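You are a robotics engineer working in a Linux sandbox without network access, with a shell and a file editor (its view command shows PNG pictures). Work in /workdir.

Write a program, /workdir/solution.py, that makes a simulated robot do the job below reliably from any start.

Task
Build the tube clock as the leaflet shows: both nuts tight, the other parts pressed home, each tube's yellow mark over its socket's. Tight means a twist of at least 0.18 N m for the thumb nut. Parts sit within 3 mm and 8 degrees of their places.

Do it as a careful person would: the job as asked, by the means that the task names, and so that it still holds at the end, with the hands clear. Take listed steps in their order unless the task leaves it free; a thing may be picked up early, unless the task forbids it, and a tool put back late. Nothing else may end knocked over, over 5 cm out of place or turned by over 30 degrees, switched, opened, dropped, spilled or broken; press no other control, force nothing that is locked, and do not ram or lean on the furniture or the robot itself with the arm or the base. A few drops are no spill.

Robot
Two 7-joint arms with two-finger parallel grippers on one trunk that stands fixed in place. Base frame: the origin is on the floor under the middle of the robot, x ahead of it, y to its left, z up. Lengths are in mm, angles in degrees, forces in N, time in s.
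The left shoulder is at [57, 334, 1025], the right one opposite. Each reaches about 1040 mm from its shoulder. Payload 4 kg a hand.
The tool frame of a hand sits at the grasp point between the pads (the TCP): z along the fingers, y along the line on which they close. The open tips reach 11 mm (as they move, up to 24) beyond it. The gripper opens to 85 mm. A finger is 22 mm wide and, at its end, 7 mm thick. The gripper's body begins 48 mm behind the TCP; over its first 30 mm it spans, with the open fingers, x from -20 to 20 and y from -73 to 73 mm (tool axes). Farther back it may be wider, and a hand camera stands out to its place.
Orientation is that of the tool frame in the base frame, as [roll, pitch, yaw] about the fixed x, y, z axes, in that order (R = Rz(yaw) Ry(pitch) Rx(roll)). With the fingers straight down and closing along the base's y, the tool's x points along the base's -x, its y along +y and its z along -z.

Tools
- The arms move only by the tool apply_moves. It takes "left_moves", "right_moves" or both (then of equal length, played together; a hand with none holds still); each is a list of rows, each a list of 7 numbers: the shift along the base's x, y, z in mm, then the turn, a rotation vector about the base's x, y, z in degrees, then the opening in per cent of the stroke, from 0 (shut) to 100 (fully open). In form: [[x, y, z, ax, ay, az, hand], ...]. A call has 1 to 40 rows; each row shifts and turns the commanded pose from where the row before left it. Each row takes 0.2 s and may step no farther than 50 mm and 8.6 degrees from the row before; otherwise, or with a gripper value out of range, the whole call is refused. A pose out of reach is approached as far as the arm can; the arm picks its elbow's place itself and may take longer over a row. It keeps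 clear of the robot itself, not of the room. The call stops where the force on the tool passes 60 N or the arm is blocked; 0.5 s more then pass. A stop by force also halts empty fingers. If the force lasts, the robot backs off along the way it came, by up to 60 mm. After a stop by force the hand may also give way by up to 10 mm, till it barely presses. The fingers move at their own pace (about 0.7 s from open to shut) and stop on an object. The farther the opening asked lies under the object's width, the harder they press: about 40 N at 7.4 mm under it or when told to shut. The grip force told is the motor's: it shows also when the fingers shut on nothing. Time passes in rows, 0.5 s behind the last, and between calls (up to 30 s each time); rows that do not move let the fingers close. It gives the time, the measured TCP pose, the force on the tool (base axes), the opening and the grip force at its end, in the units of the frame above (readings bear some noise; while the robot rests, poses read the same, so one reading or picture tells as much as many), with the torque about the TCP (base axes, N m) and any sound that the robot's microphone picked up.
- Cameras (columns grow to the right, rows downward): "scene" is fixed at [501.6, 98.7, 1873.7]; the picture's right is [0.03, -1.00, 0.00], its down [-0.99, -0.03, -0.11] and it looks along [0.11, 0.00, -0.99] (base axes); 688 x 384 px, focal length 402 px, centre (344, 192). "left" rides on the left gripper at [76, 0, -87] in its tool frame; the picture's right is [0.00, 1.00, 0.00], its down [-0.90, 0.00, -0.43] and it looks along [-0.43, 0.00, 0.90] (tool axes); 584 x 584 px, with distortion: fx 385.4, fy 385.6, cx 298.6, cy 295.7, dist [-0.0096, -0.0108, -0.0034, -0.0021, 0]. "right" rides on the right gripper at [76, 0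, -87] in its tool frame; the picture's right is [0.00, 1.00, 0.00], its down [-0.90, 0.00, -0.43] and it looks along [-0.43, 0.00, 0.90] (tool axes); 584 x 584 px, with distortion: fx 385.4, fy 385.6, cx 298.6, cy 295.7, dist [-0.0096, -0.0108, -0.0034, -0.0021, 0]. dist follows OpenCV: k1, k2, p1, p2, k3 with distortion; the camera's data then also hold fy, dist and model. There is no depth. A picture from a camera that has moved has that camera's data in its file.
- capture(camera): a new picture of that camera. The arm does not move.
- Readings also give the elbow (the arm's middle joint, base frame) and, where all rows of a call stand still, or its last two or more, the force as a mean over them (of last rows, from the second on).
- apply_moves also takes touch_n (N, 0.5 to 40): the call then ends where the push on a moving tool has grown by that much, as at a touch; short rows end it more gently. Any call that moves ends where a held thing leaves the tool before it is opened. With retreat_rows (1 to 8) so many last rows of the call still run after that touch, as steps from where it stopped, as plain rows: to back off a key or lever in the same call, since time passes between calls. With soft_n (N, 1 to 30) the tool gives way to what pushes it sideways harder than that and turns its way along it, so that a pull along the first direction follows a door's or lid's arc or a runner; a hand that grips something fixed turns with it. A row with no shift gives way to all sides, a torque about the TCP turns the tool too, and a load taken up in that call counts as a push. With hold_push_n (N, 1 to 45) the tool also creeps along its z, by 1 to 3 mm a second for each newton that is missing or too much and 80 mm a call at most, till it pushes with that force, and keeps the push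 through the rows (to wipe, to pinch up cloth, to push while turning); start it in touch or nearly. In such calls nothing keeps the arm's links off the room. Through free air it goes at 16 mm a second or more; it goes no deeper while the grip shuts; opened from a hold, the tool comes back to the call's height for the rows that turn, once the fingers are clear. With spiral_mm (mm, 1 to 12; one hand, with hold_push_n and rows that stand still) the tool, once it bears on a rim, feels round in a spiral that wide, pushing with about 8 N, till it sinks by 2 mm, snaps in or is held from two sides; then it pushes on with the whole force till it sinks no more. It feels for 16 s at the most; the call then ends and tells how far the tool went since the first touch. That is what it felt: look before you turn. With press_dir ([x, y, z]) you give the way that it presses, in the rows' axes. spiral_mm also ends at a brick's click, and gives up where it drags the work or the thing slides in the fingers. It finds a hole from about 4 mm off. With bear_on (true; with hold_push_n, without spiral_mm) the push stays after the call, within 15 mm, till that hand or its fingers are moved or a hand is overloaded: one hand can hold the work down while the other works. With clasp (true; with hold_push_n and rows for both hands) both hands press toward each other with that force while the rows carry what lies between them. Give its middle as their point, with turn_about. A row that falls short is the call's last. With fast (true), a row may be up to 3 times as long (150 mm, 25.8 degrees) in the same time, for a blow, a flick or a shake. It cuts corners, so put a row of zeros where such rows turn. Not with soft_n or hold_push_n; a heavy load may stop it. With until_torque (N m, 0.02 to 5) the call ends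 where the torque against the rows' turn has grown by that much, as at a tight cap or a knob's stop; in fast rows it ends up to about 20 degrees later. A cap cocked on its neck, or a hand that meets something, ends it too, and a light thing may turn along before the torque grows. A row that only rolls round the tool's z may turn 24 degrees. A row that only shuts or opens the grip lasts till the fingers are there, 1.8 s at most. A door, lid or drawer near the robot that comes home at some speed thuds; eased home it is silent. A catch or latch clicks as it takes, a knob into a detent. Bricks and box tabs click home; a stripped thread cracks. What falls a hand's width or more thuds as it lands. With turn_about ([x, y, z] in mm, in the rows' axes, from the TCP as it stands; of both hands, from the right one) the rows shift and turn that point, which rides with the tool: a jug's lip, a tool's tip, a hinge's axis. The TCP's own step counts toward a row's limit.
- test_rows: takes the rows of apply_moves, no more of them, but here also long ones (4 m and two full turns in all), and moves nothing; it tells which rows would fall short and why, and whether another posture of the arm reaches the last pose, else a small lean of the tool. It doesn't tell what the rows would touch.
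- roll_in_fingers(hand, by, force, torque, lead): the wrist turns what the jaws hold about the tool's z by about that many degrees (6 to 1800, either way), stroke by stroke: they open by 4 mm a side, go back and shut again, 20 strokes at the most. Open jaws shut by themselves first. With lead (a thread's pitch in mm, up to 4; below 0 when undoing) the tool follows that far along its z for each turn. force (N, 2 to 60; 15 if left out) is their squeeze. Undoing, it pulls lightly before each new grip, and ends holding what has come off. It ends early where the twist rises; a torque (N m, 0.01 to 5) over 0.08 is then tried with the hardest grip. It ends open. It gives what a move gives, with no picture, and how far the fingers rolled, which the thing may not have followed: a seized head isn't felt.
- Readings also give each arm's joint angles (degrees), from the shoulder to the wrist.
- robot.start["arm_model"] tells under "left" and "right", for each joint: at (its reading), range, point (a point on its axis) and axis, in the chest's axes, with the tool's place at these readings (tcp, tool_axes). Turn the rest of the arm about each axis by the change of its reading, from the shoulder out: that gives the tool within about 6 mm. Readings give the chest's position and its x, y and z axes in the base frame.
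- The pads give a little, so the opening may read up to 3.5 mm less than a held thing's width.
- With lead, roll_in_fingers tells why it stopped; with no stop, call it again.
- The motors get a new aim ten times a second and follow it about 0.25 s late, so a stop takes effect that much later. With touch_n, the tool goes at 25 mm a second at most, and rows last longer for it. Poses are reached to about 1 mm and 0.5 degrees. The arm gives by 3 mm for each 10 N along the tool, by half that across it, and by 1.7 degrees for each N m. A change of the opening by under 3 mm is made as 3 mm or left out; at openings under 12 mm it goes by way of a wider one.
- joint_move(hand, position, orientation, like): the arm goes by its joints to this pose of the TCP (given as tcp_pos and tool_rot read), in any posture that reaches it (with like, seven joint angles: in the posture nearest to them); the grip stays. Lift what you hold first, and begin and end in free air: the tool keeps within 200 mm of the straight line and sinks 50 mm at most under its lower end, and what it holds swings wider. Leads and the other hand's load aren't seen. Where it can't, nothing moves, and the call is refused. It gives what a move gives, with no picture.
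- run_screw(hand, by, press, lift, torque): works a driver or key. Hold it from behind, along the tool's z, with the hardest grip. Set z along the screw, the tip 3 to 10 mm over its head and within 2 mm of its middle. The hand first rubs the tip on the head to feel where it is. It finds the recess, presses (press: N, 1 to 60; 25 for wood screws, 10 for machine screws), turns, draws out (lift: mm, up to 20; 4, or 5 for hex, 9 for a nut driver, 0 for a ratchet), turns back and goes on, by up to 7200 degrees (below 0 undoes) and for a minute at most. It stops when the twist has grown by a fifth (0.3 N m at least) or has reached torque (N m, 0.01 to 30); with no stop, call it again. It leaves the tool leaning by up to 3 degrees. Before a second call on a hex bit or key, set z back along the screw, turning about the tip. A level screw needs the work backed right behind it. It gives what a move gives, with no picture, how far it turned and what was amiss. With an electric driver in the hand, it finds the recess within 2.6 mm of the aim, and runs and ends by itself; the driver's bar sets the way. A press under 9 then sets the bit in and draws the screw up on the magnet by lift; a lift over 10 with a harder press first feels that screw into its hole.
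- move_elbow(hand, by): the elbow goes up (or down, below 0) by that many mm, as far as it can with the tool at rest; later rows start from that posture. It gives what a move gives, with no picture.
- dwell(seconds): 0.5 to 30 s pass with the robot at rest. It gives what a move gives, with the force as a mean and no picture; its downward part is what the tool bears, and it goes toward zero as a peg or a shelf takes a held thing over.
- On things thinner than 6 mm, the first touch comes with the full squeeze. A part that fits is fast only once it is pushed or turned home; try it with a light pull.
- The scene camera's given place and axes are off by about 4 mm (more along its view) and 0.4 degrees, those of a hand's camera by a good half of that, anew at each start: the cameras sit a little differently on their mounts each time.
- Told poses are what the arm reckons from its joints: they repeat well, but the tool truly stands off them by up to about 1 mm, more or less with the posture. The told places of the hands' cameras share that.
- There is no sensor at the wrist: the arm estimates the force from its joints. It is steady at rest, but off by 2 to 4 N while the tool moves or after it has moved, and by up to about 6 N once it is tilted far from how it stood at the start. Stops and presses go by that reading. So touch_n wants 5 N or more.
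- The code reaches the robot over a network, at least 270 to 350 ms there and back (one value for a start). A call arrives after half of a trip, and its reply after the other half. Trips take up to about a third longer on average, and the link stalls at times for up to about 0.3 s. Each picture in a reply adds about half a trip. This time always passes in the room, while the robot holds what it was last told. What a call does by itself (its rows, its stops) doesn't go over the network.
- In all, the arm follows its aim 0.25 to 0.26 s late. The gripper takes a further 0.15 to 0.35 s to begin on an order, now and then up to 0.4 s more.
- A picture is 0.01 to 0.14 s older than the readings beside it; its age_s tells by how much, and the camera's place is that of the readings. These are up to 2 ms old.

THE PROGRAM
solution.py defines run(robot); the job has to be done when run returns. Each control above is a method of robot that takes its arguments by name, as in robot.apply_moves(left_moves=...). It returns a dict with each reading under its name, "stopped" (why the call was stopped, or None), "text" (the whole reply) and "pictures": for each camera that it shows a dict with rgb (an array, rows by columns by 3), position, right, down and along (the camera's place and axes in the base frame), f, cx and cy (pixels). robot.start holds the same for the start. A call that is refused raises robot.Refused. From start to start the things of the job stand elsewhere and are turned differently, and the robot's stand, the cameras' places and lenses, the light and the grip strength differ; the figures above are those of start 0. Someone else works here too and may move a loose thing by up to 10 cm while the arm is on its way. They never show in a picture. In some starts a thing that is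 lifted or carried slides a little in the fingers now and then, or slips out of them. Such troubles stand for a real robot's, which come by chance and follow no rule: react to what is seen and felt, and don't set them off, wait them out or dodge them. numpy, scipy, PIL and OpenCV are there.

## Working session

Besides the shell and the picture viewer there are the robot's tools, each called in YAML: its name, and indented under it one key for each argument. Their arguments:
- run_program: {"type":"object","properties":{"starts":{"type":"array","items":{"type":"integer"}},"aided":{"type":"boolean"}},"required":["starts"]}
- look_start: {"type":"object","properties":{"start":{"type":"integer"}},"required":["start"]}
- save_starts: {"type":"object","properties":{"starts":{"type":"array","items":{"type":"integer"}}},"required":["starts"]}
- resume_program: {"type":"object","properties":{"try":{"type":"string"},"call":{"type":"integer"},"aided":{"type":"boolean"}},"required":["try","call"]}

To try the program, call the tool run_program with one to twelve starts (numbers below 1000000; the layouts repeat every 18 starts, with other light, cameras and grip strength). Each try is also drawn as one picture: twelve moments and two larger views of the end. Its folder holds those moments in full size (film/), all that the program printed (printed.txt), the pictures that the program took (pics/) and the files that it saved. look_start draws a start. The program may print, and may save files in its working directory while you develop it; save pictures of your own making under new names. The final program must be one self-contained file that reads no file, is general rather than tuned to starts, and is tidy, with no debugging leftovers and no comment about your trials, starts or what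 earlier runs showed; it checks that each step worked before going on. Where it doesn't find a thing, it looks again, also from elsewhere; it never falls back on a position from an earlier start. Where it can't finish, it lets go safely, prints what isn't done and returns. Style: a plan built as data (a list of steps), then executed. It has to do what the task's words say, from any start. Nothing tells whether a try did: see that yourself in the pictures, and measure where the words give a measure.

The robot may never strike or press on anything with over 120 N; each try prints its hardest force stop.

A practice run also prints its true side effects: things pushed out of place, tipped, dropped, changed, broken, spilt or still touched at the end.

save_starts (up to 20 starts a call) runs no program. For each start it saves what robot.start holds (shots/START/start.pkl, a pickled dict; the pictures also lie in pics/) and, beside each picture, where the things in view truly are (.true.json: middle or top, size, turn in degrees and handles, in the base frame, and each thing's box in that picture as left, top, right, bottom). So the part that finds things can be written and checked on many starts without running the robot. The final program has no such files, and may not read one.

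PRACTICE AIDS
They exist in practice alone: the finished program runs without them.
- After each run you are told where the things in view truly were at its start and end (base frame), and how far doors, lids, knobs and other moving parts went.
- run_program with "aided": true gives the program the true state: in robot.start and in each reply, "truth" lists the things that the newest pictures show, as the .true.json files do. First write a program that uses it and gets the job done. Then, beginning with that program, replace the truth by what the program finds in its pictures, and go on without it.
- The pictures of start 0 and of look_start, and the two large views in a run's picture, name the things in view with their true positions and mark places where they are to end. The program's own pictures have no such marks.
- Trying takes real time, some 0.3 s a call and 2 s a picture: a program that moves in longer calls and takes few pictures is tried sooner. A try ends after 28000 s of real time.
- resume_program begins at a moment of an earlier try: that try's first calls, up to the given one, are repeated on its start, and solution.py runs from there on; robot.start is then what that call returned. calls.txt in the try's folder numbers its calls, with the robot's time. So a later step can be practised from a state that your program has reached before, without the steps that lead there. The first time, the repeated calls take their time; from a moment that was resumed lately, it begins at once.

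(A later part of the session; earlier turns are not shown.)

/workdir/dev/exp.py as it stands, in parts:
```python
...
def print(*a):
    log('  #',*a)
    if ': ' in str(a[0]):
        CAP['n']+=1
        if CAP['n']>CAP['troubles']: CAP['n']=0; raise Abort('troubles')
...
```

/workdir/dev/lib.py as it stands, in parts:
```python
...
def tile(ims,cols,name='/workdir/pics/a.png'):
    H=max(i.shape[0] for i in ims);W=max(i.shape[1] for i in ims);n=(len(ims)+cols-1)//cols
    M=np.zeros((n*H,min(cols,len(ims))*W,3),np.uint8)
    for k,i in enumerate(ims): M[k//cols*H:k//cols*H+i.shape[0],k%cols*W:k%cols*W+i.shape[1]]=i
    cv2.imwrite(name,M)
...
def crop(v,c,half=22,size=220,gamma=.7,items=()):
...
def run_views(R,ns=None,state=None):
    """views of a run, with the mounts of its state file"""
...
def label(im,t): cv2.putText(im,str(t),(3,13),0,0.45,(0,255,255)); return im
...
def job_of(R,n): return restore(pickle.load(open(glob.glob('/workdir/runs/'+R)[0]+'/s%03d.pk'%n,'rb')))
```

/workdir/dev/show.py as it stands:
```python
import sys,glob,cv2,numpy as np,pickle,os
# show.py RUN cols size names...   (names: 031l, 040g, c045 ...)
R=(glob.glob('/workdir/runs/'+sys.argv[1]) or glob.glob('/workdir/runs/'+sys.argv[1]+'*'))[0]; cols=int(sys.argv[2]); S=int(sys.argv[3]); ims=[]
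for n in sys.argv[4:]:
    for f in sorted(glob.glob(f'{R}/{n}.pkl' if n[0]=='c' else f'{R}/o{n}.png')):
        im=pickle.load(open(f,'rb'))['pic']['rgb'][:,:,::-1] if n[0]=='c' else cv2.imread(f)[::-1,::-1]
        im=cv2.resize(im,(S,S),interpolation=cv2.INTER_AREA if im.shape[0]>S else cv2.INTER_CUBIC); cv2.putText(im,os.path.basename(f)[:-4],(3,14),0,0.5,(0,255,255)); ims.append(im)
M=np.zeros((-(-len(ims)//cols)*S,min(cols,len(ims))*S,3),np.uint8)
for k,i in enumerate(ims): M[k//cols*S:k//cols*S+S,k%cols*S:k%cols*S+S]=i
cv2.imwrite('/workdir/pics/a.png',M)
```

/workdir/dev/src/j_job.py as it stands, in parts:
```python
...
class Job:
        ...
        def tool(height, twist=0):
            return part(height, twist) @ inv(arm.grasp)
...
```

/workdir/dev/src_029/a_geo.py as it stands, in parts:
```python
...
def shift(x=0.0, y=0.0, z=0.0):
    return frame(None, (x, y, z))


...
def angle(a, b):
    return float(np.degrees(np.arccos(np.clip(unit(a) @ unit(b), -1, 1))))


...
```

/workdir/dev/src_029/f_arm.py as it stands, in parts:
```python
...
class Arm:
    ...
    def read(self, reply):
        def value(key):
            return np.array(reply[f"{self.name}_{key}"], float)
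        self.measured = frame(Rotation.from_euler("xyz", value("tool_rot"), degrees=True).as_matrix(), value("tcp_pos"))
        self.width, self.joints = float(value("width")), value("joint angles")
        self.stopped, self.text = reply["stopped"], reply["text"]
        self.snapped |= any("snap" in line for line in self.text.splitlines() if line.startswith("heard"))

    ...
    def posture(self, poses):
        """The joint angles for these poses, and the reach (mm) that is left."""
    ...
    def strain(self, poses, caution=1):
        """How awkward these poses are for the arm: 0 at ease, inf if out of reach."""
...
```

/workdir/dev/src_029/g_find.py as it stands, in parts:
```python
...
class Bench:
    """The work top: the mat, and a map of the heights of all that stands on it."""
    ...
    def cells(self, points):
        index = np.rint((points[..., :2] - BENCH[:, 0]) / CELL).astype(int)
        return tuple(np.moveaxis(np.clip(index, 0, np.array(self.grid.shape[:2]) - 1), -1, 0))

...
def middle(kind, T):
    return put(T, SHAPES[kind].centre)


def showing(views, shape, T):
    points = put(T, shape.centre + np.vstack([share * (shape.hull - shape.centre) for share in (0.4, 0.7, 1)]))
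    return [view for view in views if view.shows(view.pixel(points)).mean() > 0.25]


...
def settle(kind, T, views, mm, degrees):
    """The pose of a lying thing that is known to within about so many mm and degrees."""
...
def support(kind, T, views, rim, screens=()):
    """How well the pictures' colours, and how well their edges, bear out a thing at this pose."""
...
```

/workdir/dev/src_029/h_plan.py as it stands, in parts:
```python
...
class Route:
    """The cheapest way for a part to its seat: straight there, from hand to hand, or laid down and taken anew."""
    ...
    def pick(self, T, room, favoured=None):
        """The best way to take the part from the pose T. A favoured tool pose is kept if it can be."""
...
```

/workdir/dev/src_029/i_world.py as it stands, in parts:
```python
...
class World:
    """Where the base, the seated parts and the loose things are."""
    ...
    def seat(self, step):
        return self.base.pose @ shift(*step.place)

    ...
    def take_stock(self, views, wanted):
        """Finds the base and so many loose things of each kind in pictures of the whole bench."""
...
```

```bash
cd /workdir; awk '/== state.*tube 6/{on=1} on' runs/029_start4/log.txt | cut -c1-220 | head -70; grep stock runs/029_start4/log.txt
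```

```text
== state 533 tube 6 real 3330
  pick inf 0s
534 apply r [419.8, -480.7, 1059.4] F [-1.1, 0.9, -0.8] w 25.2 0 J [-93, 90, 40, 92, -18] t 1393
535 apply l [485.0, 319.6, 903.4] F [-1.9, -0.2, -1.0] w 85.2 0 J [-40, 122, 36, 26, -37] t 1395
537 apply l [485.1, 411.3, 902.8] F [-1.9, -0.2, -0.3] w 85.2 0 J [-48, 120, 33, 26, -19] t 1397
  locate 538 tube 135 [ 0.1 -0.5 -0.5  4.8 12.1 -0.2] 0.95 err [-0.1 -0.   0.2] tilt 91/90 yaw -10.0/-19 2s
  pick inf 0s
  pick inf 0s
  pick 21.7 left tilt 15 w 18.0 gape 16.0 flaw 0.8 0s
  pick inf 0s
  pick inf 0s
  pick inf 0s
  pick inf 0s
  pick inf 0s
539 apply l [543.5, 312.4, 814.5] F [-2.5, -0.5, 0.0] w 0.0 30 J [-38, 96, 35, 50, -32] t 1404
540 apply l touch_n=8 [543.9, 312.6, 789.9] F [-2.0, -0.6, 0.9] M [-0.05, -0.41, 0.0] w 0.0 30 J [-36, 97, 37, 47, -33] t 1405
541 apply l touch_n=10 [544.1, 340.5, 792.2] F [-2.6, -6.0, 4.4] M [0.41, -0.27, 0.01] w 0.0 30 J [-36, 97, 36, 47, -29] t 1407
542 apply l [544.3, 337.6, 789.8] F [-2.0, -0.5, 0.8] w 0.0 30 J [-36, 97, 36, 47, -30] t 1409
543 apply l [544.2, 338.1, 835.2] F [-1.0, -2.5, -1.9] w 0.0 30 J [-38, 95, 33, 52, -27] t 1411
544 apply l [485.4, 349.4, 902.6] F [-1.3, -0.1, -0.1] w 85.2 0 J [-43, 122, 36, 25, -31] t 1413
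546 apply l [485.7, 440.0, 902.9] F [-1.4, -1.8, 1.0] w 85.2 0 J [-48, 119, 32, 27, -13] t 1416
  locate 547 tube 135 [  0.1  -8.1   0.5   0.2   0.6 -10. ] 0.86 err [0.6 0.5 0.7] tilt 91/90 yaw -20.0/-28 1s
  pick inf 0s
  pick inf 0s
  # tube 6: the tube lies where the fingers can't get at it
548 apply l [485.2, 439.5, 913.3] F [-1.9, -0.6, -0.8] w 85.2 0 J [-50, 118, 30, 28, -12] t 1420
549 apply r [419.8, -481.1, 1069.3] F [-2.2, 0.0, -1.1] w 25.7 0 J [-93, 88, 39, 93, -18] t 1420
550 apply l [419.9, 480.3, 1060.0] F [-1.8, -1.8, -0.2] w 85.2 0 J [-40, 90, 10, 78, 13] t 1422
  pick inf 0s
551 apply l [491.5, 339.5, 902.5] F [-1.9, 0.3, 0.6] w 85.2 0 J [-31, 122, 26, 24, -24] t 1425
553 apply l [491.0, 429.1, 902.9] F [-2.0, -0.6, 0.1] w 85.2 0 J [-39, 119, 23, 25, -6] t 1427
  locate 554 tube 135 [ 0.   0.2 -0.5 -1.3 -2.7 -0.2] 0.85 err [0.7 0.6 0.3] tilt 91/90 yaw -20.0/-30 1s
  pick inf 0s
  pick inf 0s
  # tube 6: the tube lies where the fingers can't get at it
555 apply l [491.4, 429.4, 913.1] F [-2.0, 0.2, -0.2] w 85.2 0 J [-40, 118, 21, 27, -5] t 1430
556 apply r [419.7, -480.9, 1078.7] F [-1.0, 0.2, -0.1] w 85.2 0 J [-93, 87, 38, 95, -17] t 1432
557 apply l [419.9, 479.3, 1060.1] F [0.2, -1.2, 0.4] w 85.2 0 J [-33, 90, 8, 78, 14] t 1434
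558 apply r [419.2, -480.5, 1058.5] F [-2.4, -0.6, -0.1] w 85.2 0 J [-93, 90, 40, 92, -19] t 1435
  pick inf 0s
559 apply l [491.7, 339.3, 902.3] F [-0.9, 0.9, 0.9] w 85.2 0 J [-27, 121, 22, 23, -20] t 1438
561 apply l [491.7, 429.8, 902.4] F [-0.3, -1.2, -0.7] w 85.2 0 J [-35, 119, 19, 24, -2] t 1440
  locate 562 tube 135 [-0.4 -0.3  0.1  2.2  3.9 -0.4] 0.84 err [0.6 0.3 0.4] tilt 91/90 yaw -20.0/-30 1s
  pick inf 0s
  pick inf 0s
  # tube 6: the tube lies where the fingers can't get at it
563 apply l [491.4, 429.6, 913.0] F [-1.5, -0.4, -1.9] w 85.2 0 J [-36, 118, 18, 26, -1] t 1443
564 apply r [419.9, -481.0, 1069.6] F [-1.8, -0.6, -0.5] w 85.2 0 J [-93, 88, 39, 94, -18] t 1444
565 apply l [420.2, 480.4, 1060.3] F [-0.4, -0.6, 0.1] w 85.2 0 J [-31, 90, 7, 78, 15] t 1446
  pick inf 0s
566 apply l [491.3, 339.4, 902.8] F [-1.7, 0.9, 0.1] w 85.2 0 J [-26, 121, 21, 23, -18] t 1448
568 apply l [491.3, 430.4, 902.8] F [-1.5, -0.7, 1.0] w 85.2 0 J [-34, 119, 19, 24, -2] t 1450
  locate 569 tube 135 [ 0.1  0.2  0.  -1.  -1.7  0.1] 0.84 err [0.6 0.5 0.4] tilt 91/90 yaw -20.0/-30 1s
  pick inf 0s
  pick inf 0s
  # tube 6: the tube lies where the fingers can't get at it
Traceback (most recent call last):
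  File "/workdir/dev/src/j_job.py", line 544, in carry_out
    return self.install(step)
           ~~~~~~~~~~~~^^^^^^
  File "/workdir/dev/src/j_job.py", line 505, in install
    arm, spin = self.bring(step)
                ~~~~~~~~~~^^^^^^
  File "/workdir/dev/src/j_job.py", line 488, in bring
    arm = next((arm for arm in self.arms if arm.part), None) or self.fetch(route)
                                                                ~~~~~~~~~~^^^^^^^
  File "/workdir/dev/src/j_job.py", line 173, in fetch
    pick, views = self.free(thing, route), []
                  ~~~~~~~~~^^^^^^^^^^^^^^
  File "/workdir/dev/src/j_job.py", line 200, in free
  stock pl[ 667 -269]1.03 ra[513 294]0.89 ra[582 294]0.83 la[512 214]0.88 la[582 214]0.81 tu[660 379]1.05 tu[513 131]0.97 tu[811 -28]0.97 tu[661 161]0.96 tu[461 321]0.93 tu[546 365]0.93 dr[490 -18]1.08 po[ 475 -140]1.02 ti[ 469 -188]1.01 kn[ 560 -224]1.08 kn[ 452 -356]0.91 nu[ 501 -365]0.95 nu[466  25]0.80
```

```bash
cd /workdir; cat dev/src/g_find.py
```

```text
# ---------------------------------------------------------------- finding things

CELL = 2.0
COUNTS = {"base": 1, "plate": 1, "rack": 2, "lamp": 2, "tube": 6, "driver": 1, "power": 1, "timer": 1, "knob": 2, "nut": 2}
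KEY_COLOURS = {"base": ["white"], "plate": ["brass"], "rack": ["black"], "lamp": ["orange"], "tube": ["black"],
               "driver": ["green"], "power": ["red", "yellow"], "timer": ["navy"], "nut": ["silver"],
               "knob": ["black", "yellow"]}
SPIN_STEPS = {"driver": 180, "power": 180, "timer": 90, "tube": 15, "base": 180}


def attitudes(kind):
    """The ways in which a thing of this kind can lie, as poses."""
    upright, flipped, on_side = np.eye(4), turn("x", 180), turn("x", 90)
    if kind in MODULES:
        ways = [(upright, 20), (flipped, 20), (turn("x", 100), 20), (turn("x", -100), 20), (turn("y", 90), 30), (turn("y", -90), 30)]
        ways += [(turn(axis, lean), 30) for axis in "xy" for lean in (-32, 32)]
    elif kind == "tube":
        ways = [(on_side @ turn("z", roll), 12) for roll in (90, 180, 270)] + [(turn("x", lean), 12) for lean in (76, 104)]
    elif kind in ("nut", "knob"):
        ways = [(upright, 360), (flipped, 360), (turn("x", 28), 45), (turn("x", 56), 30), (on_side, 30)]
    elif kind == "lamp":
        ways = [(upright, 360), (on_side, 15)]
    else:
        ways = [(upright, 6)]
    return np.array([turn("z", yaw) @ way for way, step in ways for yaw in range(0, 360, step)])


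class Bench:
    """The work top: the mat, and a map of the heights of all that stands on it."""

    def __init__(self, views):
        self.grid = np.stack(np.meshgrid(*(np.arange(*span, CELL) for span in BENCH), indexing="ij"), -1)
        blue = ndimage.binary_opening(self.evidence(views, "mat", MAT_Z) > 0.2, iterations=4)
        patches = ndimage.label(blue)[0]
        blue &= np.bincount(patches.ravel())[patches] > 500
        if not blue.any():
            raise Trouble("the mat isn't in view")
        corners = cv2.boxPoints(cv2.minAreaRect(self.grid[blue].astype(np.float32)))
        self.mat = Solid([(*corner, z) for corner in corners for z in (MAT_Z - MAT_THICKNESS, MAT_Z)], "mat")
        self.on_table, self.misled = self.grid[..., 0] > corners[:, 0].min() - 12, []
        self.ground = self.with_things(np.full(blue.shape, MAT_Z - MAT_THICKNESS), [(Shape([self.mat]), np.eye(4))])

    def lookups(self, views, material, z):
        """For each view and cell, how much the colour seen at height z speaks for the material (nan if unseen)."""
        points = np.dstack([self.grid, np.broadcast_to(z, self.grid.shape[:2])])
        for view in views:
            u, v = np.moveaxis(np.clip(view.pixel(points) + 0.5, 0, np.array(view.size) - 1).astype(int), -1, 0)
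            yield np.where(view.bins[v, u] >= 0, EVIDENCE[NAMES.index(material)][view.bins[v, u]], np.nan)

    def evidence(self, views, material, z):
        seen = np.array(list(self.lookups(views, material, z)))
        return np.nansum(seen, 0) / np.maximum(np.isfinite(seen).sum(0), 1)

    def cells(self, points):
        index = np.rint((points[..., :2] - BENCH[:, 0]) / CELL).astype(int)
        return tuple(np.moveaxis(np.clip(index, 0, np.array(self.grid.shape[:2]) - 1), -1, 0))

    def with_things(self, heights, things):
        """The map of heights with these shapes standing in it."""
        heights = heights.copy()
        for shape, T in things:
            for solid in shape.solids:
                (i0, i1), (j0, j1) = self.cells(np.array([put(T, solid.points).min(0), put(T, solid.points).max(0)]))
                patch = heights[i0:i1 + 1, j0:j1 + 1]
                above = np.c_[self.grid[i0:i1 + 1, j0:j1 + 1].reshape(-1, 2), np.full(patch.size, 2000.0)]
                np.maximum(patch, 2000 - solid.entry(put(inv(T), above), -T[None, 2, :3]).reshape(patch.shape), out=patch)
        return heights

    def footprint(self, things, margin):
        taken = self.with_things(np.zeros(self.ground.shape), things) > 0
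        return ndimage.distance_transform_edt(~taken, CELL) <= margin if taken.any() else taken

    def occupied(self, views):
        """The cells that show something other than the mat or the table."""
        return (self.evidence(views, "ground", self.ground + 9) < 0) & self.on_table

    def clutter(self, views, things):
        """The likely heights of the things that aren't known: what is left when all lines of sight to the ground are cut away."""
        heights = np.where(sum(np.isfinite(seen) for seen in self.lookups(views, "ground", self.ground)), 0, 110.0)
        views = [copy.copy(view) for view in views]
        for view in views:
            known = np.any([view.covered(shape, T) for shape, T in things], 0)
            view.bins = np.where(cv2.dilate(known.astype(np.uint8), np.ones((7, 7))) > 0, -1, view.colours)
            view.bins[~view.free] = -1
        solid = self.on_table.copy()
        for rise in range(4, 110, 6):
            seen = np.array(list(self.lookups(views, "ground", self.ground + rise)))
            against = ndimage.uniform_filter(np.nan_to_num(seen, nan=-0.3), (1, 3, 3)).max(0)
            solid &= ndimage.binary_opening((against < 0.2) & np.isfinite(seen).any(0), iterations=2)
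            heights[solid] = rise + 3
        posts, count = ndimage.label(heights > 40)
        for post in (posts == n + 1 for n in range(count)):
            slim = 22 - CELL * np.sqrt(post.sum() / np.pi)
            if slim > 0:
                heights = np.maximum(heights, heights[post].max() * (ndimage.distance_transform_edt(~post, CELL) < slim))
        return self.ground + heights * self.on_table

    def around(self, point, radius):
        return (np.linalg.norm(self.grid - point[:2], axis=2) < radius) & self.on_table

    def lying(self, shape, way, places, rest):
        """For each of the places, the pose in which the shape rests there in this attitude."""
        poses, under = np.tile(way, (len(places), 1, 1)), put(way, shape.hull)
        poses[:, :2, 3] = places - put(way, shape.centre)[:2]
        poses[:, 2, 3] = (rest[self.cells(poses[:, None, :3, 3] + under)] - under[:, 2]).max(1)
        return poses

    def traced(self, kind, views, place, rest):
        """Poses near the place that are found by edges alone, as a mirroring thing needs it."""
        shape, trials = SHAPES[kind], []
        leans = [turn("z", yaw) @ turn("x", lean) for lean in (25, 42, 58, 90) for yaw in range(0, 360, 24)]
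        places = place + lattice(*[np.arange(-7, 7.1, 1.0)] * 2)
        for way in (np.eye(4), turn("x", 180), *leans):
            poses = self.lying(shape, way, places, rest)
            T = poses[len(poses) // 2]
            shifts = poses[:, :3, 3] - T[:3, 3]
            strength = sum((edge_sweep(shape, T, view, shifts) for view in showing(views, shape, T)[-3:]), 0 * shifts[:, 0])
            trials.append((strength.max() * (1.15 if T[2, 2] > 0.99 else 1), poses[strength.argmax()]))
        prior = firmness([2, 2, 2, 6, 6, 6])
        return [fit_edges(shape, T, showing(views, shape, T), prior, (4, 3, 2, 2), 1.0)[0]
                for strength, T in sorted(trials, key=lambda trial: -trial[0])[:6] if strength]

    def candidates(self, kind, views, where, rest, count):
        """The likeliest poses of things of this kind that lie in the cells 'where' on the heights 'rest'."""
        shape, turns = SHAPES[kind], attitudes(kind)
        keyed = np.max([self.evidence(views, material, rest + 9) for material in KEY_COLOURS[kind]], 0) > 0.2
        where = where & (ndimage.distance_transform_edt(~keyed, CELL) < 0.7 * shape.radius - 5)
        step = 2 if shape.radius < 50 else 4
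        places = self.grid[::step, ::step][where[::step, ::step]]
        if not len(places):
            return []
        scores, found = np.array([LOOKS[kind].scores(self.lying(shape, way, places, rest), views, 1.5) for way in turns]), []
        while len(found) < count and scores.max() > 0.1:
            place = places[scores.max(0).argmax()]
            near = np.linalg.norm(places - place, axis=1) < min(0.8 * shape.radius, 25)
            here, fits = np.where(near, scores, -1), []
            while len(fits) < 3 and here.max() > max(0.1, scores.max() - 0.15):
                a, k = np.unravel_index(here.argmax(), here.shape)
                T = self.lying(shape, turns[a], places[[k]], rest)[0]
                fits.append(settle(kind, T, views, 3, 15 if shape.radius < 25 else 8))
                here[turns[:, :3, 2] @ turns[a, :3, 2] > 0.9] = -1
            fits += self.traced(kind, views, place, rest) if kind == "nut" else []
            found.append(max(((T, merit(kind, T, views) - self.oddness(kind, T, rest)) for T in fits), key=lambda fit: fit[1]))
            scores[:, near] = -1
        return sorted(found, key=lambda fit: -fit[1])

    def oddness(self, kind, T, rest):
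        """What speaks against a pose: that it floats or is sunk, isn't upright, or has misled before."""
        under = put(T, SHAPES[kind].hull)
        floating = abs((under[:, 2] - rest[self.cells(under)]).min())
        misled = sum(other == kind and np.linalg.norm(place - middle(kind, T)) < 12 for other, place in self.misled)
        return np.clip(0.03 * (floating - 2), 0, 0.15) + 0.05 * (kind != "tube" and T[2, 2] < 0.97) + 0.2 * misled

    def search(self, kind, views, where, rest, count):
        """Leads to so many things of this kind and to some runners-up, each a pose and how sure it is."""
        found = []
        for T, sureness in self.candidates(kind, views, where, rest, 2 * count + 8):
            if all(np.linalg.norm(middle(kind, T) - middle(kind, P)) > 0.55 * SHAPES[kind].radius for P, _ in found):
                if len(found) < count and sureness > 0.6:
                    explain(views, SHAPES[kind], T)
                found.append((T, sureness))
        return found


def middle(kind, T):
    return put(T, SHAPES[kind].centre)


def showing(views, shape, T):
    points = put(T, shape.centre + np.vstack([share * (shape.hull - shape.centre) for share in (0.4, 0.7, 1)]))
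    return [view for view in views if view.shows(view.pixel(points)).mean() > 0.25]


def best_spin(kind, T, views, rim=1.0):
    """Of the poses that differ from T by a turn about the part's own z, the one that the colours bear out best."""
    spins = np.array([T @ turn("z", spin) for spin in range(0, 360, SPIN_STEPS.get(kind, 360))])
    return spins[(LOOKS[kind].scores(spins, views, rim) + 0.01 * (np.arange(len(spins)) == 0)).argmax()]


def settle(kind, T, views, mm, degrees):
    """The pose of a lying thing that is known to within about so many mm and degrees."""
    big, views = SHAPES[kind].radius > 50, showing(views, SHAPES[kind], T)
    if not views:
        return T
    spread = np.array([mm, mm, mm, 0.2, 0.2, degrees / 3] if big else [mm, mm, mm, degrees, degrees, degrees])
    T, _ = LOOKS[kind].climb(T, views, spread)
    T, _ = LOOKS[kind].climb(best_spin(kind, T, views), views, spread / 2, rounds=4)
    T, _ = fit_edges(SHAPES[kind], T, views, firmness(spread / 2), (4, 3, 2, 2), 1.5 if big else 1.0)
    if kind == "plate":
        slides = np.arange(-110, 110, 0.5)[:, None] * T[:3, 0]
        T = shift(*slides[sum(edge_sweep(PLATE_HOLES, T, view, slides, 0.7) for view in views).argmax()]) @ T
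        T, _ = fit_edges(SHAPES[kind], T, views, firmness(spread / 2), (3, 2, 2), 1.5)
    return T


def support(kind, T, views, rim, screens=()):
    """How well the pictures' colours, and how well their edges, bear out a thing at this pose."""
    views = showing(views, SHAPES[kind], T)
    if not views:
        return np.array([-1.0, 0.0])
    _, miss, weight = map(np.concatenate, zip(*(edge_terms(SHAPES[kind], T, view, 2, 1.5, screens) for view in views)))
    return np.array([LOOKS[kind].scores(T[None], views, rim)[0], ((np.abs(miss) < 1) * weight).sum() / (len(miss) + 10)])


def merit(kind, T, views, rim=2.5, screens=()):
    """How sure it is that a thing has this pose; rim weighs the ground around it."""
    return support(kind, T, views, rim, screens) @ ((0.5, 1) if kind == "nut" else (1, 0.5))


def explain(views, shape, T):
    """Marks the pixels that a known thing accounts for, so that they speak for nothing else."""
    for colour in {solid.colour for solid in shape.solids} - {"clear"}:
        piece = Shape([solid for solid in shape.solids if solid.colour == colour])
        for view in (view for view in views if view.shows(view.pixel(put(T, piece.corners))).any()):
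            mask = cv2.dilate(view.covered(piece, T).astype(np.uint8), np.ones((3, 3))) > 0
            mask[mask] = (EVIDENCE[NAMES.index(colour)][view.bins[mask]] > 0) & (view.bins[mask] >= 0)
            view.bins[mask] = EXPLAINED


def mark_areas(T, view, spins):
    """For each turn of a tube about its axis, the area (square mm) in the picture that speaks for its yellow mark."""
    face, areas = lattice(np.arange(-2.8, 2.9, 0.4), (-10.55, -10.2), np.arange(10.7, 16.4, 0.4)), []
    eye = put(inv(T), view.eye)
    for spin in spins:
        points = put(turn("z", spin), face)
        sight = unit((eye - points)[:, :2])
        ahead, beside = (points[:, :2] * sight).sum(1), points[:, 0] * sight[:, 1] - points[:, 1] * sight[:, 0]
        uv = np.rint(view.pixel(put(T, points[(ahead > 0) | (np.abs(beside) > 10.1)]))).astype(int)
        uv = uv[view.shows(uv)]
        areas.append(EVIDENCE[NAMES.index("yellow")][view.colours.take(np.unique(uv @ (1, view.size[0])))].sum())
    return np.array(areas) * (np.linalg.norm(eye) / view.K[0, 0]) ** 2


def spun(T, views):
    """A tube's pose, turned about its axis to where the pictures show its mark; and the area that they show of it."""
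    spins, areas = np.arange(-180, 180, 1.5), 0
    ring = put(T, [put(turn("z", spin), MARK.centre) for spin in spins])
    for view in views:
        seen = mark_areas(T, view, spins)
        screened = ndimage.maximum_filter1d(hidden(ring, view.eye, view.screens), 21, mode="wrap")
        areas += np.maximum(seen, 0) + 0.4 * np.minimum(seen + 8, 0) * ~screened
    areas = ndimage.uniform_filter1d(areas, 3, mode="wrap")
    k = (areas - np.abs(spins) / 30).argmax()
    return T @ turn("z", spins[k]), areas[k]


def slid(kind, shape, T, tool, views):
    """The likeliest poses of a part that may have slid or swung between the pads."""
    slides = lattice(np.arange(-10, 10.1), [0], np.arange(-10, 14.1))
    shifts, trials = slides @ tool[:3, :3].T, []
    for swing in range(-36, 37, 3):
        poses = np.tile(tool @ turn("y", swing) @ inv(tool) @ T, (len(shifts), 1, 1))
        scores = np.mean([edge_sweep(shape, poses[0], view, shifts, 2.0) for view in views], 0) / 8
        poses[:, :3, 3] += shifts
        scores += LOOKS[kind].scores(poses, views, 0.3) - np.linalg.norm(slides, axis=1) / 400 - abs(swing) / 1200
        trials.append((scores.max(), poses[scores.argmax()]))
    return [pose for _, pose in sorted(trials, key=lambda trial: -trial[0])[:3]]


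def held_pose(kind, T, tool, views):
    """The pose of a part that is thought to lie at T between the pads of the tool, and how well it is borne out."""
    shape, paired = BARE_TUBE if kind == "tube" else SHAPES[kind], len(views) > 1
    sight = axes_zy(middle(kind, T) - views[0].eye, tool[:3, 1])
    prior = firmness([2, 0.4, 2, 0.5, 3, 0.5], tool) if paired else firmness([2, 0.3, 0.15, 0.3, 0.3, 0.3], sight)
    if kind == "plate":
        prior += firmness([99, 99, 99, 0.02, 99, 0.05], T)

    def fitted(T):
        T, _ = fit_edges(shape, T, views, prior, (6, 4, 3, 2, 2), 0.7)
        if kind == "tube":
            T, area = spun(T, views)
            if area > 8:
                loose = np.linalg.inv(prior) + 9 * np.outer(*[np.r_[0, 0, 0, T[:3, 2]]] * 2)
                T, _ = fit_edges(SHAPES[kind], T, views, np.linalg.inv(loose), (2, 2, 2), 0.7)
        return T, support(kind, T, views, 0.3) @ (0.25, 1)
    kept = fitted(T)
    other = max(map(fitted, slid(kind, shape, T, tool, views)), key=lambda fit: fit[1])
    return other if other[1] > kept[1] + (0.04 if paired else 0.2) else kept
```

```bash
cd /workdir; python3 dev/show.py 029_start4 3 500 c538 c547 c017 c019 c021 c023; ls runs/029_start4/s*.pk | head -30; cat runs/029_start4/printed.txt | head -40
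```

```text
runs/029_start4/s031.pk
runs/029_start4/s057.pk
runs/029_start4/s084.pk
runs/029_start4/s111.pk
runs/029_start4/s138.pk
runs/029_start4/s187.pk
runs/029_start4/s218.pk
runs/029_start4/s244.pk
runs/029_start4/s270.pk
runs/029_start4/s297.pk
runs/029_start4/s323.pk
runs/029_start4/s364.pk
runs/029_start4/s407.pk
runs/029_start4/s451.pk
runs/029_start4/s498.pk
runs/029_start4/s533.pk
["thumb nut 2 Abort('troubles')", "tube 6 Abort('troubles')"] real 3461
```

View /workdir/pics/a.png

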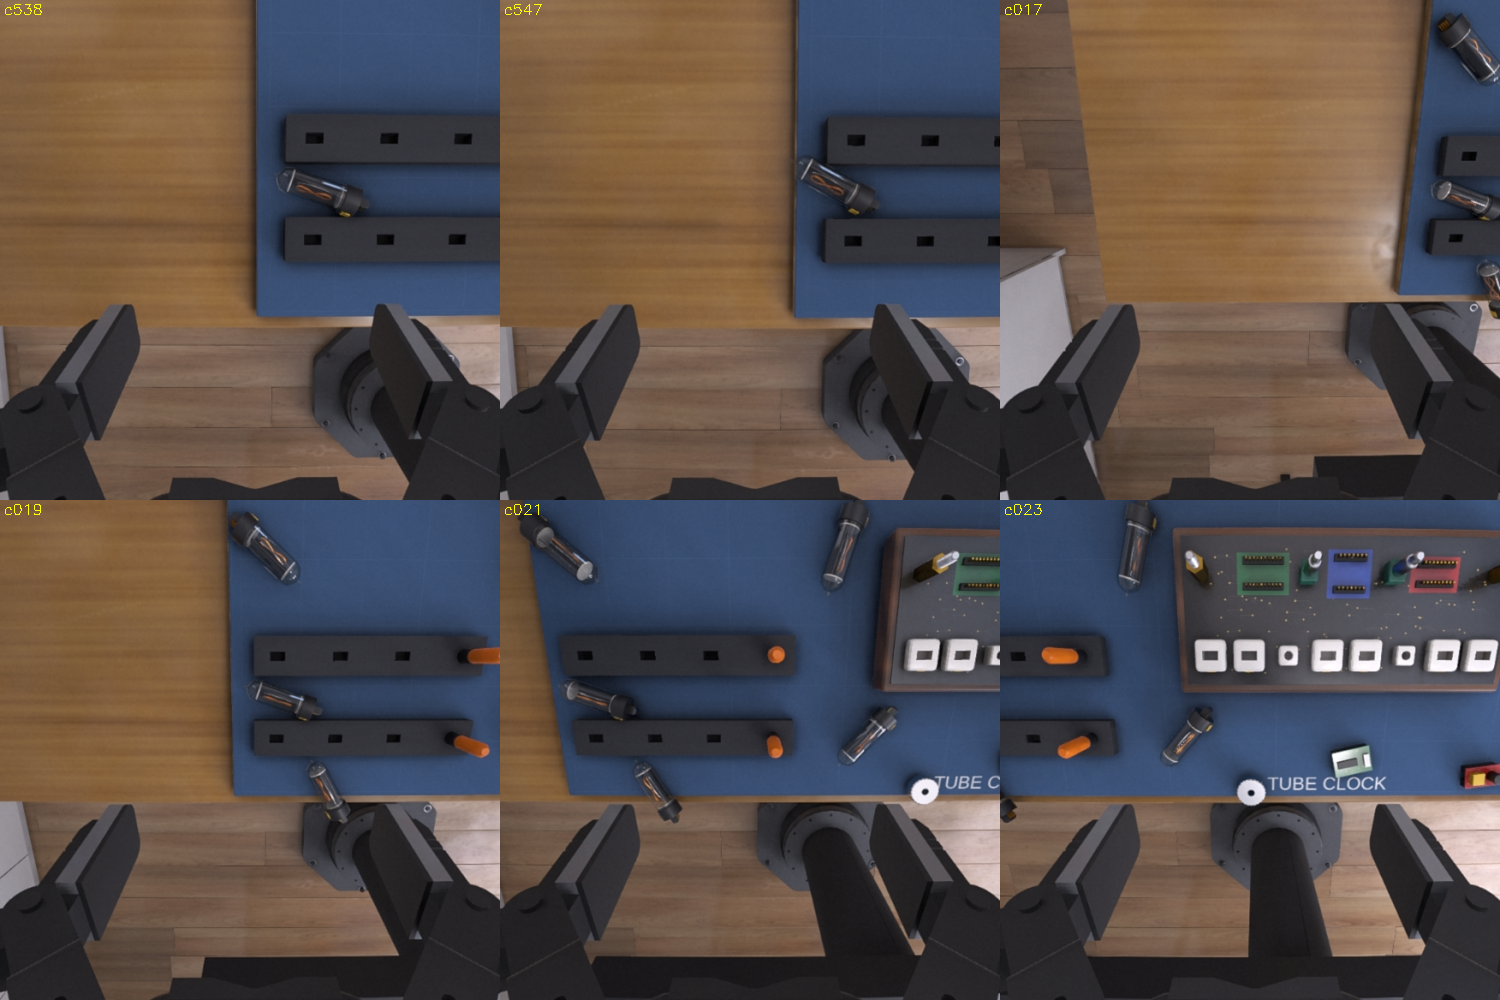

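```bash
cd /workdir; cat > /tmp/t1.py <<'E'
exec(open('/workdir/dev/lib.py').read())
job=job_of('029_start4',187); w=job.world
p=pickle.load(open('runs/029_start4/c023.pkl','rb'))
for t in p['truth']:
    if 'nut' in t['name'] or 'rack' in t['name']: print({k:t[k] for k in t if k not in('box',)})
for t in w.loose:
    if t.kind=='nut': print(t.pose, t.sureness); th=t
step=[s for s in PLAN if s.name=='thumb nut 2'][0]
r=Route(job.arms,'nut',w.seat(step),w.room(step=step))
room=w.room(th)
pk=r.pick(th.pose,room); print(pk)
for a in job.arms: print(a.name,a.strain(pk.tool[None]),a.posture(pk.tool))
i,j=w.bench.cells(middle('nut',th.pose))
print((room.maps['all'][max(i-15,0):i+20:2,j-20:j+20:2]-750).astype(int))
E
python3 /tmp/t1.py; cat dev/src/d_look.py | head -120
```

```text
{'name': 'thumb nut', 'centre': [462.0, 73.0, 769.0], 'size': [26.0, 26.0, 15.0], 'yaw': -18.0, 'tilt': 0, 'foot_top_z': [762.0, 777.0]}
{'name': 'thumb nut', 'centre': [502.0, -367.0, 769.0], 'size': [26.0, 26.0, 15.0], 'yaw': 109.0, 'tilt': 0, 'foot_top_z': [762.0, 777.0]}
[[  0.14   0.44   0.89 459.95]
 [  0.98  -0.21  -0.05  26.32]
 [  0.16   0.88  -0.45 777.21]
 [  0.     0.     0.     1.  ]] 0.8041322063170886
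Pick(cost=np.float64(14.27355199015439), arm=<__main__.Arm object at 0x7f326b110ec0>, hold=np.int64(1961), tool=array([[ -0.74,   0.05,  -0.67, 483.3 ],
       [  0.04,   1.  ,   0.04,  25.05],
       [  0.67,  -0.  ,  -0.74, 788.76],
       [  0.  ,   0.  ,   0.  ,   1.  ]]), gape=6.0)
left [0.73] (array([ 18.42,  78.9 , -35.77,  33.34,  12.84, 108.78, 144.57]), np.float64(30.2280936224289))
right [0.76] (array([ 22.4 ,  81.67, -35.43,  25.27,   8.61, 109.93, 137.88]), np.float64(17.41856710817956))
[[  0   0   0   0   0   0   0   0   0   0   0   0   0   0   0   0   0   0   0   0]
 [  0   0   0   0   0   0   0   0   0   0   0   0   0   0   0   0   0   0   0   0]
 [  0   0   0   0   0   0   0   0   0   0   0   0   0   0   0   0   0 109 109 109]
 [  0   0   0   0   0   0   0   0   0   0   0   0   0   0   0   0   0 109 109 109]
 [  0   0   0   0   0   0   0   0   0   0   0   0   0   0   0   0   0 109 109 109]
 [ 12  12  12  12  12  12  12  12  12  12  12  12  12  12  12  12  12 121 121 121]
 [ 12  12  12  12  12  12  12  12  12  12  12  12  12  12  12  12  12 121 121 121]
 [ 12  12  12  12  12  12  12  12  12  12  12  12  12  12  12  12  12  12 121 121]
 [ 12  12  12  12  12  12  12  12  12  12  12  12  12  12  12  12  12  12  12 121]
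 [ 12  12  12  12  12  12  12  12  12  12  12  12  12  12  12  12  12  12  12  12]
 [ 12  12  12  12  12  12  12  12  12  12  12  12  12  12  12  12  12  12  12  12]
 [ 12  12  12  12  12  12  12  12  12  12  12  12  12  12  12  12  12  12  12  12]
 [ 12  12  12  12  12  12  12  12  12  12  12  12  12  12  12  12  12  12  12  12]
 [ 12  12  12  12  12  12  12  12  12  12  12  12  12  12  12  12  12  12  12  12]
 [ 12  12  12  12  12  12  12  12  12  12  12  12  12  12  12  12  12  12  12  12]
 [ 12  12  12  12  12  12  12  12  12  12  12  12  12  12  12  12  12  12  12  12]
 [ 12  12  12  12  12  12  12  12  12  12  12  12  12  12  12  12  12  12  12  12]
 [ 12  12  12  12  12  12  12  12  12  12  12  12  12  12  12  12  12  12  12  12]]
# ---------------------------------------------------------------- colours

MAT, WOOD = (62, 83, 115), (157, 117, 77)
# For each material: how often it shows a gloss, and its colours with their darkest and lightest shade.
MATERIALS = {
    "mat": (0.1, [(MAT, 0.6, 1.3), (MAT, 0.8, 1.2), (MAT, 0.25, 0.9)]),
    "wood": (0.2, [(WOOD, 0.6, 1.3), (WOOD, 0.8, 1.2), (WOOD, 0.2, 0.9), ((135, 106, 80), 0.5, 1.4)]),
    "black": (0.25, [((55, 55, 59), 0.1, 1.6)]),
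    "hole": (0.1, [((70, 68, 66), 0.1, 3.0), ((75, 82, 95), 0.2, 2.0)]),
    "white": (0.1, [((233, 227, 224), 0.25, 1.6)]),
    "silver": (0.1, [((190, 190, 194), 0.3, 2.5), ((190, 190, 194), 0.08, 1.2), ((170, 155, 145), 0.3, 1.5)]),
    "mica": (0.1, [((150, 147, 145), 0.3, 1.8), ((90, 92, 98), 0.5, 1.6)]),
    "brass": (0.2, [((206, 161, 70), 0.3, 2.5)]),
    "yellow": (0.15, [((213, 166, 52), 0.2, 1.7)]),
    "orange": (0.15, [((205, 103, 33), 0.3, 1.6)]),
    "red": (0.5, [((150, 50, 48), 0.3, 1.6)]),
    "green": (0.5, [((40, 105, 68), 0.12, 1.5)]),
    "navy": (0.5, [((56, 78, 168), 0.12, 1.5)]),
    "brown": (0.2, [((101, 76, 64), 0.2, 1.6)]),
    "smoke": (0.15, [((55, 55, 59), 0.4, 1.8), ((66, 70, 80), 0.4, 1.6), ((90, 76, 62), 0.4, 1.6),
                     ((120, 85, 62), 0.4, 2.5)]),
}
NAMES, EXPLAINED = [*MATERIALS, "ground", "mirror"], 0
BINS, LOWEST, BIN_SIZES = (30, 64, 64), np.array([2.25, -1.0, -1.3]), np.array([0.115, 0.04, 0.05])


def tones(rgb):
    """Brightness, redness and yellowness."""
    r, g, b = np.moveaxis(np.log(np.asarray(rgb, np.float32) + 10), -1, 0)
    return np.stack([g, r - g, g - b], -1)


def colour_bins(rgb):
    cell = np.clip(((tones(rgb) - LOWEST) / BIN_SIZES).astype(np.int32), 0, np.array(BINS) - 1)
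    return np.ravel_multi_index(tuple(np.moveaxis(cell, -1, 0)), BINS).astype(np.int32)


def evidence_table():
    """How much each colour speaks for each material (-1 to 1) and, in further rows, for lying beside it."""
    random, odds = np.random.default_rng(0), {}
    for name, (glossy, colours) in MATERIALS.items():
        picks = random.integers(len(colours), size=60000)
        rgb, dark, light = (np.array(column, float)[picks] for column in zip(*colours))
        shade = np.exp(random.uniform(np.log(dark), np.log(light)))[:, None]
        gloss = (random.random(len(rgb)) < glossy) * np.exp(random.normal(-3.5, 1.6, len(rgb)))
        seen = 255 * ((rgb / 255) ** 2.2 * shade + gloss[:, None]) ** (1 / 2.2) + random.normal(0, 2, rgb.shape)
        if name not in ("mat", "wood"):
            blur = np.maximum(random.uniform(-0.7, 0.45, len(rgb)), 0)[:, None]
            seen += blur * (0.85 * np.array([MAT, MAT, WOOD])[random.integers(3, size=len(rgb))] - seen)
        counts = np.bincount(colour_bins(np.clip(seen, 0, 255)), minlength=np.prod(BINS)).reshape(BINS)
        odds[name] = ndimage.gaussian_filter(counts / len(rgb), 1.0).ravel() + 2e-6
    ground, things = (odds["mat"] + odds["wood"]) / 2, np.mean([odds[name] for name in NAMES[2:-2]], 0)
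    ratios = [odds[name] / (things if name in ("mat", "wood") else 0.6 * ground + 0.4 * things) for name in MATERIALS]
    table = np.tanh(np.log([*ratios, ground / things]) / 2)
    table = np.vstack([table, np.maximum(table[NAMES.index("silver")], np.minimum(table[-1], -0.1))])
    table = np.vstack([table, np.maximum(table[NAMES.index("ground")], -0.6 * table)]).astype(np.float32)
    table[:, EXPLAINED] = np.repeat([0, 0.3], len(NAMES))
    table[NAMES.index("ground"), EXPLAINED] = 0.3
    return table


EVIDENCE = evidence_table()


def colour_gain(rgb, gain, slacks=((0.6, 0.09, 0.11), (0.35, 0.08, 0.1))):
    """The gains, not far from those given, that lend the mat and the table among these pixels their known colours."""
    for slack in slacks:
        seen, steps = tones(rgb * gain), []
        for known in (MAT, WOOD):
            near = (np.abs(seen - tones(known)) < slack).all(1)
            steps += [(near.sum(), np.log(known / np.median(rgb[near] * gain, 0)))] if near.sum() > 60 else []
        if steps:
            gain = gain * np.exp(sum(n ** 0.5 * step for n, step in steps) / sum(n ** 0.5 for n, _ in steps))
    return gain


# ---------------------------------------------------------------- matching shapes by their colours

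class Looks:
    """What a shape looks like from all sides: points with the material seen there, and a rim of ground."""

    INSIDE, RIM = 72, 32

    def __init__(self, shape):
        self.shape = shape
        self.points = np.ones((11 ** 3, 4, self.INSIDE + self.RIM), np.float32)
        self.materials = np.full((11 ** 3, self.INSIDE + self.RIM), -1, np.int32)

    def draw(self, key):
        shape, random = self.shape, np.random.default_rng(key)
        axes = axes_zy(np.array(np.unravel_index(key, (11, 11, 11))) - 5, (0.37, 0.53, 0.76))
        cell, flat = 0.6 + shape.radius / 90, shape.corners @ axes
        u, v = np.meshgrid(*(np.arange(flat[:, k].min() - 4 - cell, flat[:, k].max() + 4 + cell, cell) for k in (0, 1)))
        origins = np.c_[u.ravel(), v.ravel(), np.full(u.size, 500.0)] @ axes.T
        order, material = np.full(u.size, np.inf), np.full(u.size, -1)
        for solid in shape.solids:
            near = np.flatnonzero(np.hypot(*((origins - solid.centre) @ axes[:, :2]).T) < solid.radius)
            depth = solid.entry(origins[near], -axes[None, :, 2]) + {"smoke": 1e3, "clear": 2e3}.get(solid.colour, 0)
            first = depth < order[near]
            order[near[first]] = depth[first]
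            material[near[first]] = -1 if solid.colour == "clear" else NAMES.index(solid.colour)
        away = ndimage.distance_transform_edt(np.isinf(order).reshape(u.shape), cell)
        nearest = ndimage.distance_transform_edt((material < 0).reshape(u.shape), return_indices=True)[1]
        nearest = np.ravel_multi_index(nearest, u.shape).ravel()
        inside = np.flatnonzero(material >= 0)
        inside = inside[np.lexsort((random.random(len(inside)), material[inside]))]
        share = np.cumsum(np.bincount(material[inside])[material[inside]] ** -0.5)
        inside = inside[np.searchsorted(share, (np.arange(self.INSIDE) + 0.5) / self.INSIDE * share[-1])]
        rim = random.choice(np.flatnonzero(np.abs(away - 1.5 - cell) < 0.9 + cell / 2), self.RIM)
        chosen = np.r_[inside, rim]
        self.points[key, :3] = (origins[chosen] - order[nearest[chosen], None] % 1e3 * axes[:, 2]).T
        self.materials[key] = np.r_[material[inside], material[nearest[rim]] + len(NAMES)]

    def scores(self, poses, views, rim=1.0):
        """How well the pictures' colours bear out the shape at each of the poses (-1 to 1); rim weighs the rim."""
        total, count = np.zeros(len(poses)), np.zeros(len(poses))
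        weights = np.r_[np.ones(self.INSIDE), np.full(self.RIM, rim)].astype(np.float32)
        middles = poses[:, :3, :3] @ self.shape.centre + poses[:, :3, 3]
        for view in views:
            margin = -self.shape.radius * view.K[0, 0] / np.linalg.norm(middles - view.eye, axis=1)
```

```bash
cd /workdir; cat dev/test_stock.py; cat > /tmp/t2.py <<'E'
exec(open('/workdir/dev/lib.py').read())
V=run_views('029_start4/',[4,6,8,10,12,14,17,19,21,23,25,27,29,31]); views=list(V.values())
oc=Bench.candidates
def cand(s,kind,views,where,rest,count):
    r=oc(s,kind,views,where,rest,count)
    if kind=='nut':
        for T,x in r: print(middle(kind,T),round(angle(T[:3,2],UP)),round(x,2),support(kind,T,views,2.5))
        i,j=s.cells(np.array([462,73.])); print(where[i-6:i+7,j-6:j+7].astype(int))
        T=shift(462,73,762); print('true',support(kind,T,views,2.5),[ (n,support(kind,T,[v],2.5).round(2)) for n,v in V.items() if showing([v],SHAPES['nut'],T)])
        T2=settle(kind,T,views,2,5); print(gap(T,T2),support(kind,T2,views,2.5))
        tile([label(crop(v,(464,50,769),60,330,items=[(SHAPES['nut'],T),(SHAPES['nut'],r[1][0])]),n) for n,v in V.items() if showing([v],SHAPES['nut'],T)],4)
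    return r
Bench.candidates=cand
w=World(); w.take_stock(views,COUNTS)
E
python3 /tmp/t2.py
```

```text
exec(open('/workdir/dev/lib.py').read())
for n in map(int,sys.argv[1:]):
    t0=time.time()
    arms,S,C,T=survey_run(n); vs=[a.view(p['pic']) for a,p in S]
    w=World(); w.take_stock(vs,COUNTS); t1=time.time()
    pickle.dump((w.bench.__dict__|{'mat':w.bench.mat.points},w.base.pose,w.clutter,[(t.kind,t.pose,t.sureness) for t in w.loose]),open(f'/tmp/world{n}.pk','wb'))
    s='%d %ds '%(n,t1-t0)
    for t in w.loose:
        tr=np.array([q['centre'] for q in T if t.kind in q['name']] or [middle(t.kind,t.pose)])
        e=np.linalg.norm(tr-middle(t.kind,t.pose),axis=1).min()
        if e>4 or t.sureness<0.7: s+=' %s%.0f(%.0f)'%(t.kind,100*t.sureness,e)
    print(s,len(w.loose),flush=True)
    r=w.room(); im=np.dstack([r.maps['known']-750,r.maps['known']-750,w.clutter-750])*3
    cv2.imwrite(f'/tmp/map{n}.png',np.clip(im[::-1,::-1],0,255).astype(np.uint8))
[ 501.29 -365.86  769.46] 5 0.95 [0.69 0.6 ]
[ 501.56 -365.82  769.73] 3 0.94 [0.72 0.58]
[466.62  25.96 773.81] 117 0.8 [0.55 0.61]
[463.46  74.08 771.34] 5 0.77 [0.54 0.5 ]
[783.7  172.08 760.82] 85 0.64 [0.43 0.48]
[788.18 258.91 762.23] 93 0.52 [0.45 0.35]
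[444.66 -90.9  763.01] 72 0.48 [0.4  0.33]
[804.38 -98.76 763.01] 90 0.46 [0.46 0.28]
[ 803.64 -101.65  761.82] 93 0.45 [0.41 0.3 ]
[ 822.8  -121.24  760.05] 63 0.44 [0.38 0.31]
[ 816.69 -119.2   760.03] 67 0.43 [0.4  0.29]
[812.52 -78.79 761.08] 65 0.37 [0.4  0.22]
[[1 1 1 1 1 1 1 1 1 1 1 1 1]
 [1 1 1 1 1 1 1 1 1 1 1 1 1]
 [1 1 1 1 1 1 1 1 1 1 1 1 1]
 [1 1 1 1 1 1 1 1 1 1 1 1 1]
 [1 1 1 1 1 1 1 1 1 1 1 1 1]
 [1 1 1 1 1 1 1 1 1 1 1 1 1]
 [1 1 1 1 1 1 1 1 1 1 1 1 1]
 [1 1 1 1 1 1 1 1 1 1 1 1 1]
 [1 1 1 1 1 1 1 1 1 1 1 1 1]
 [1 1 1 1 1 1 1 1 1 1 1 1 1]
 [1 1 1 1 1 1 1 1 1 1 1 1 1]
 [1 1 1 1 1 1 1 1 1 1 1 1 1]
 [1 1 1 1 1 1 1 1 1 1 1 1 1]]
true [0.5  0.53] [(8, array([0.42, 0.15])), (21, array([0.36, 0.62])), (23, array([0.56, 0.63]))]
[ 2.34 -0.24  2.69 -5.22 -2.93 10.5 ] [0.58 0.44]
```

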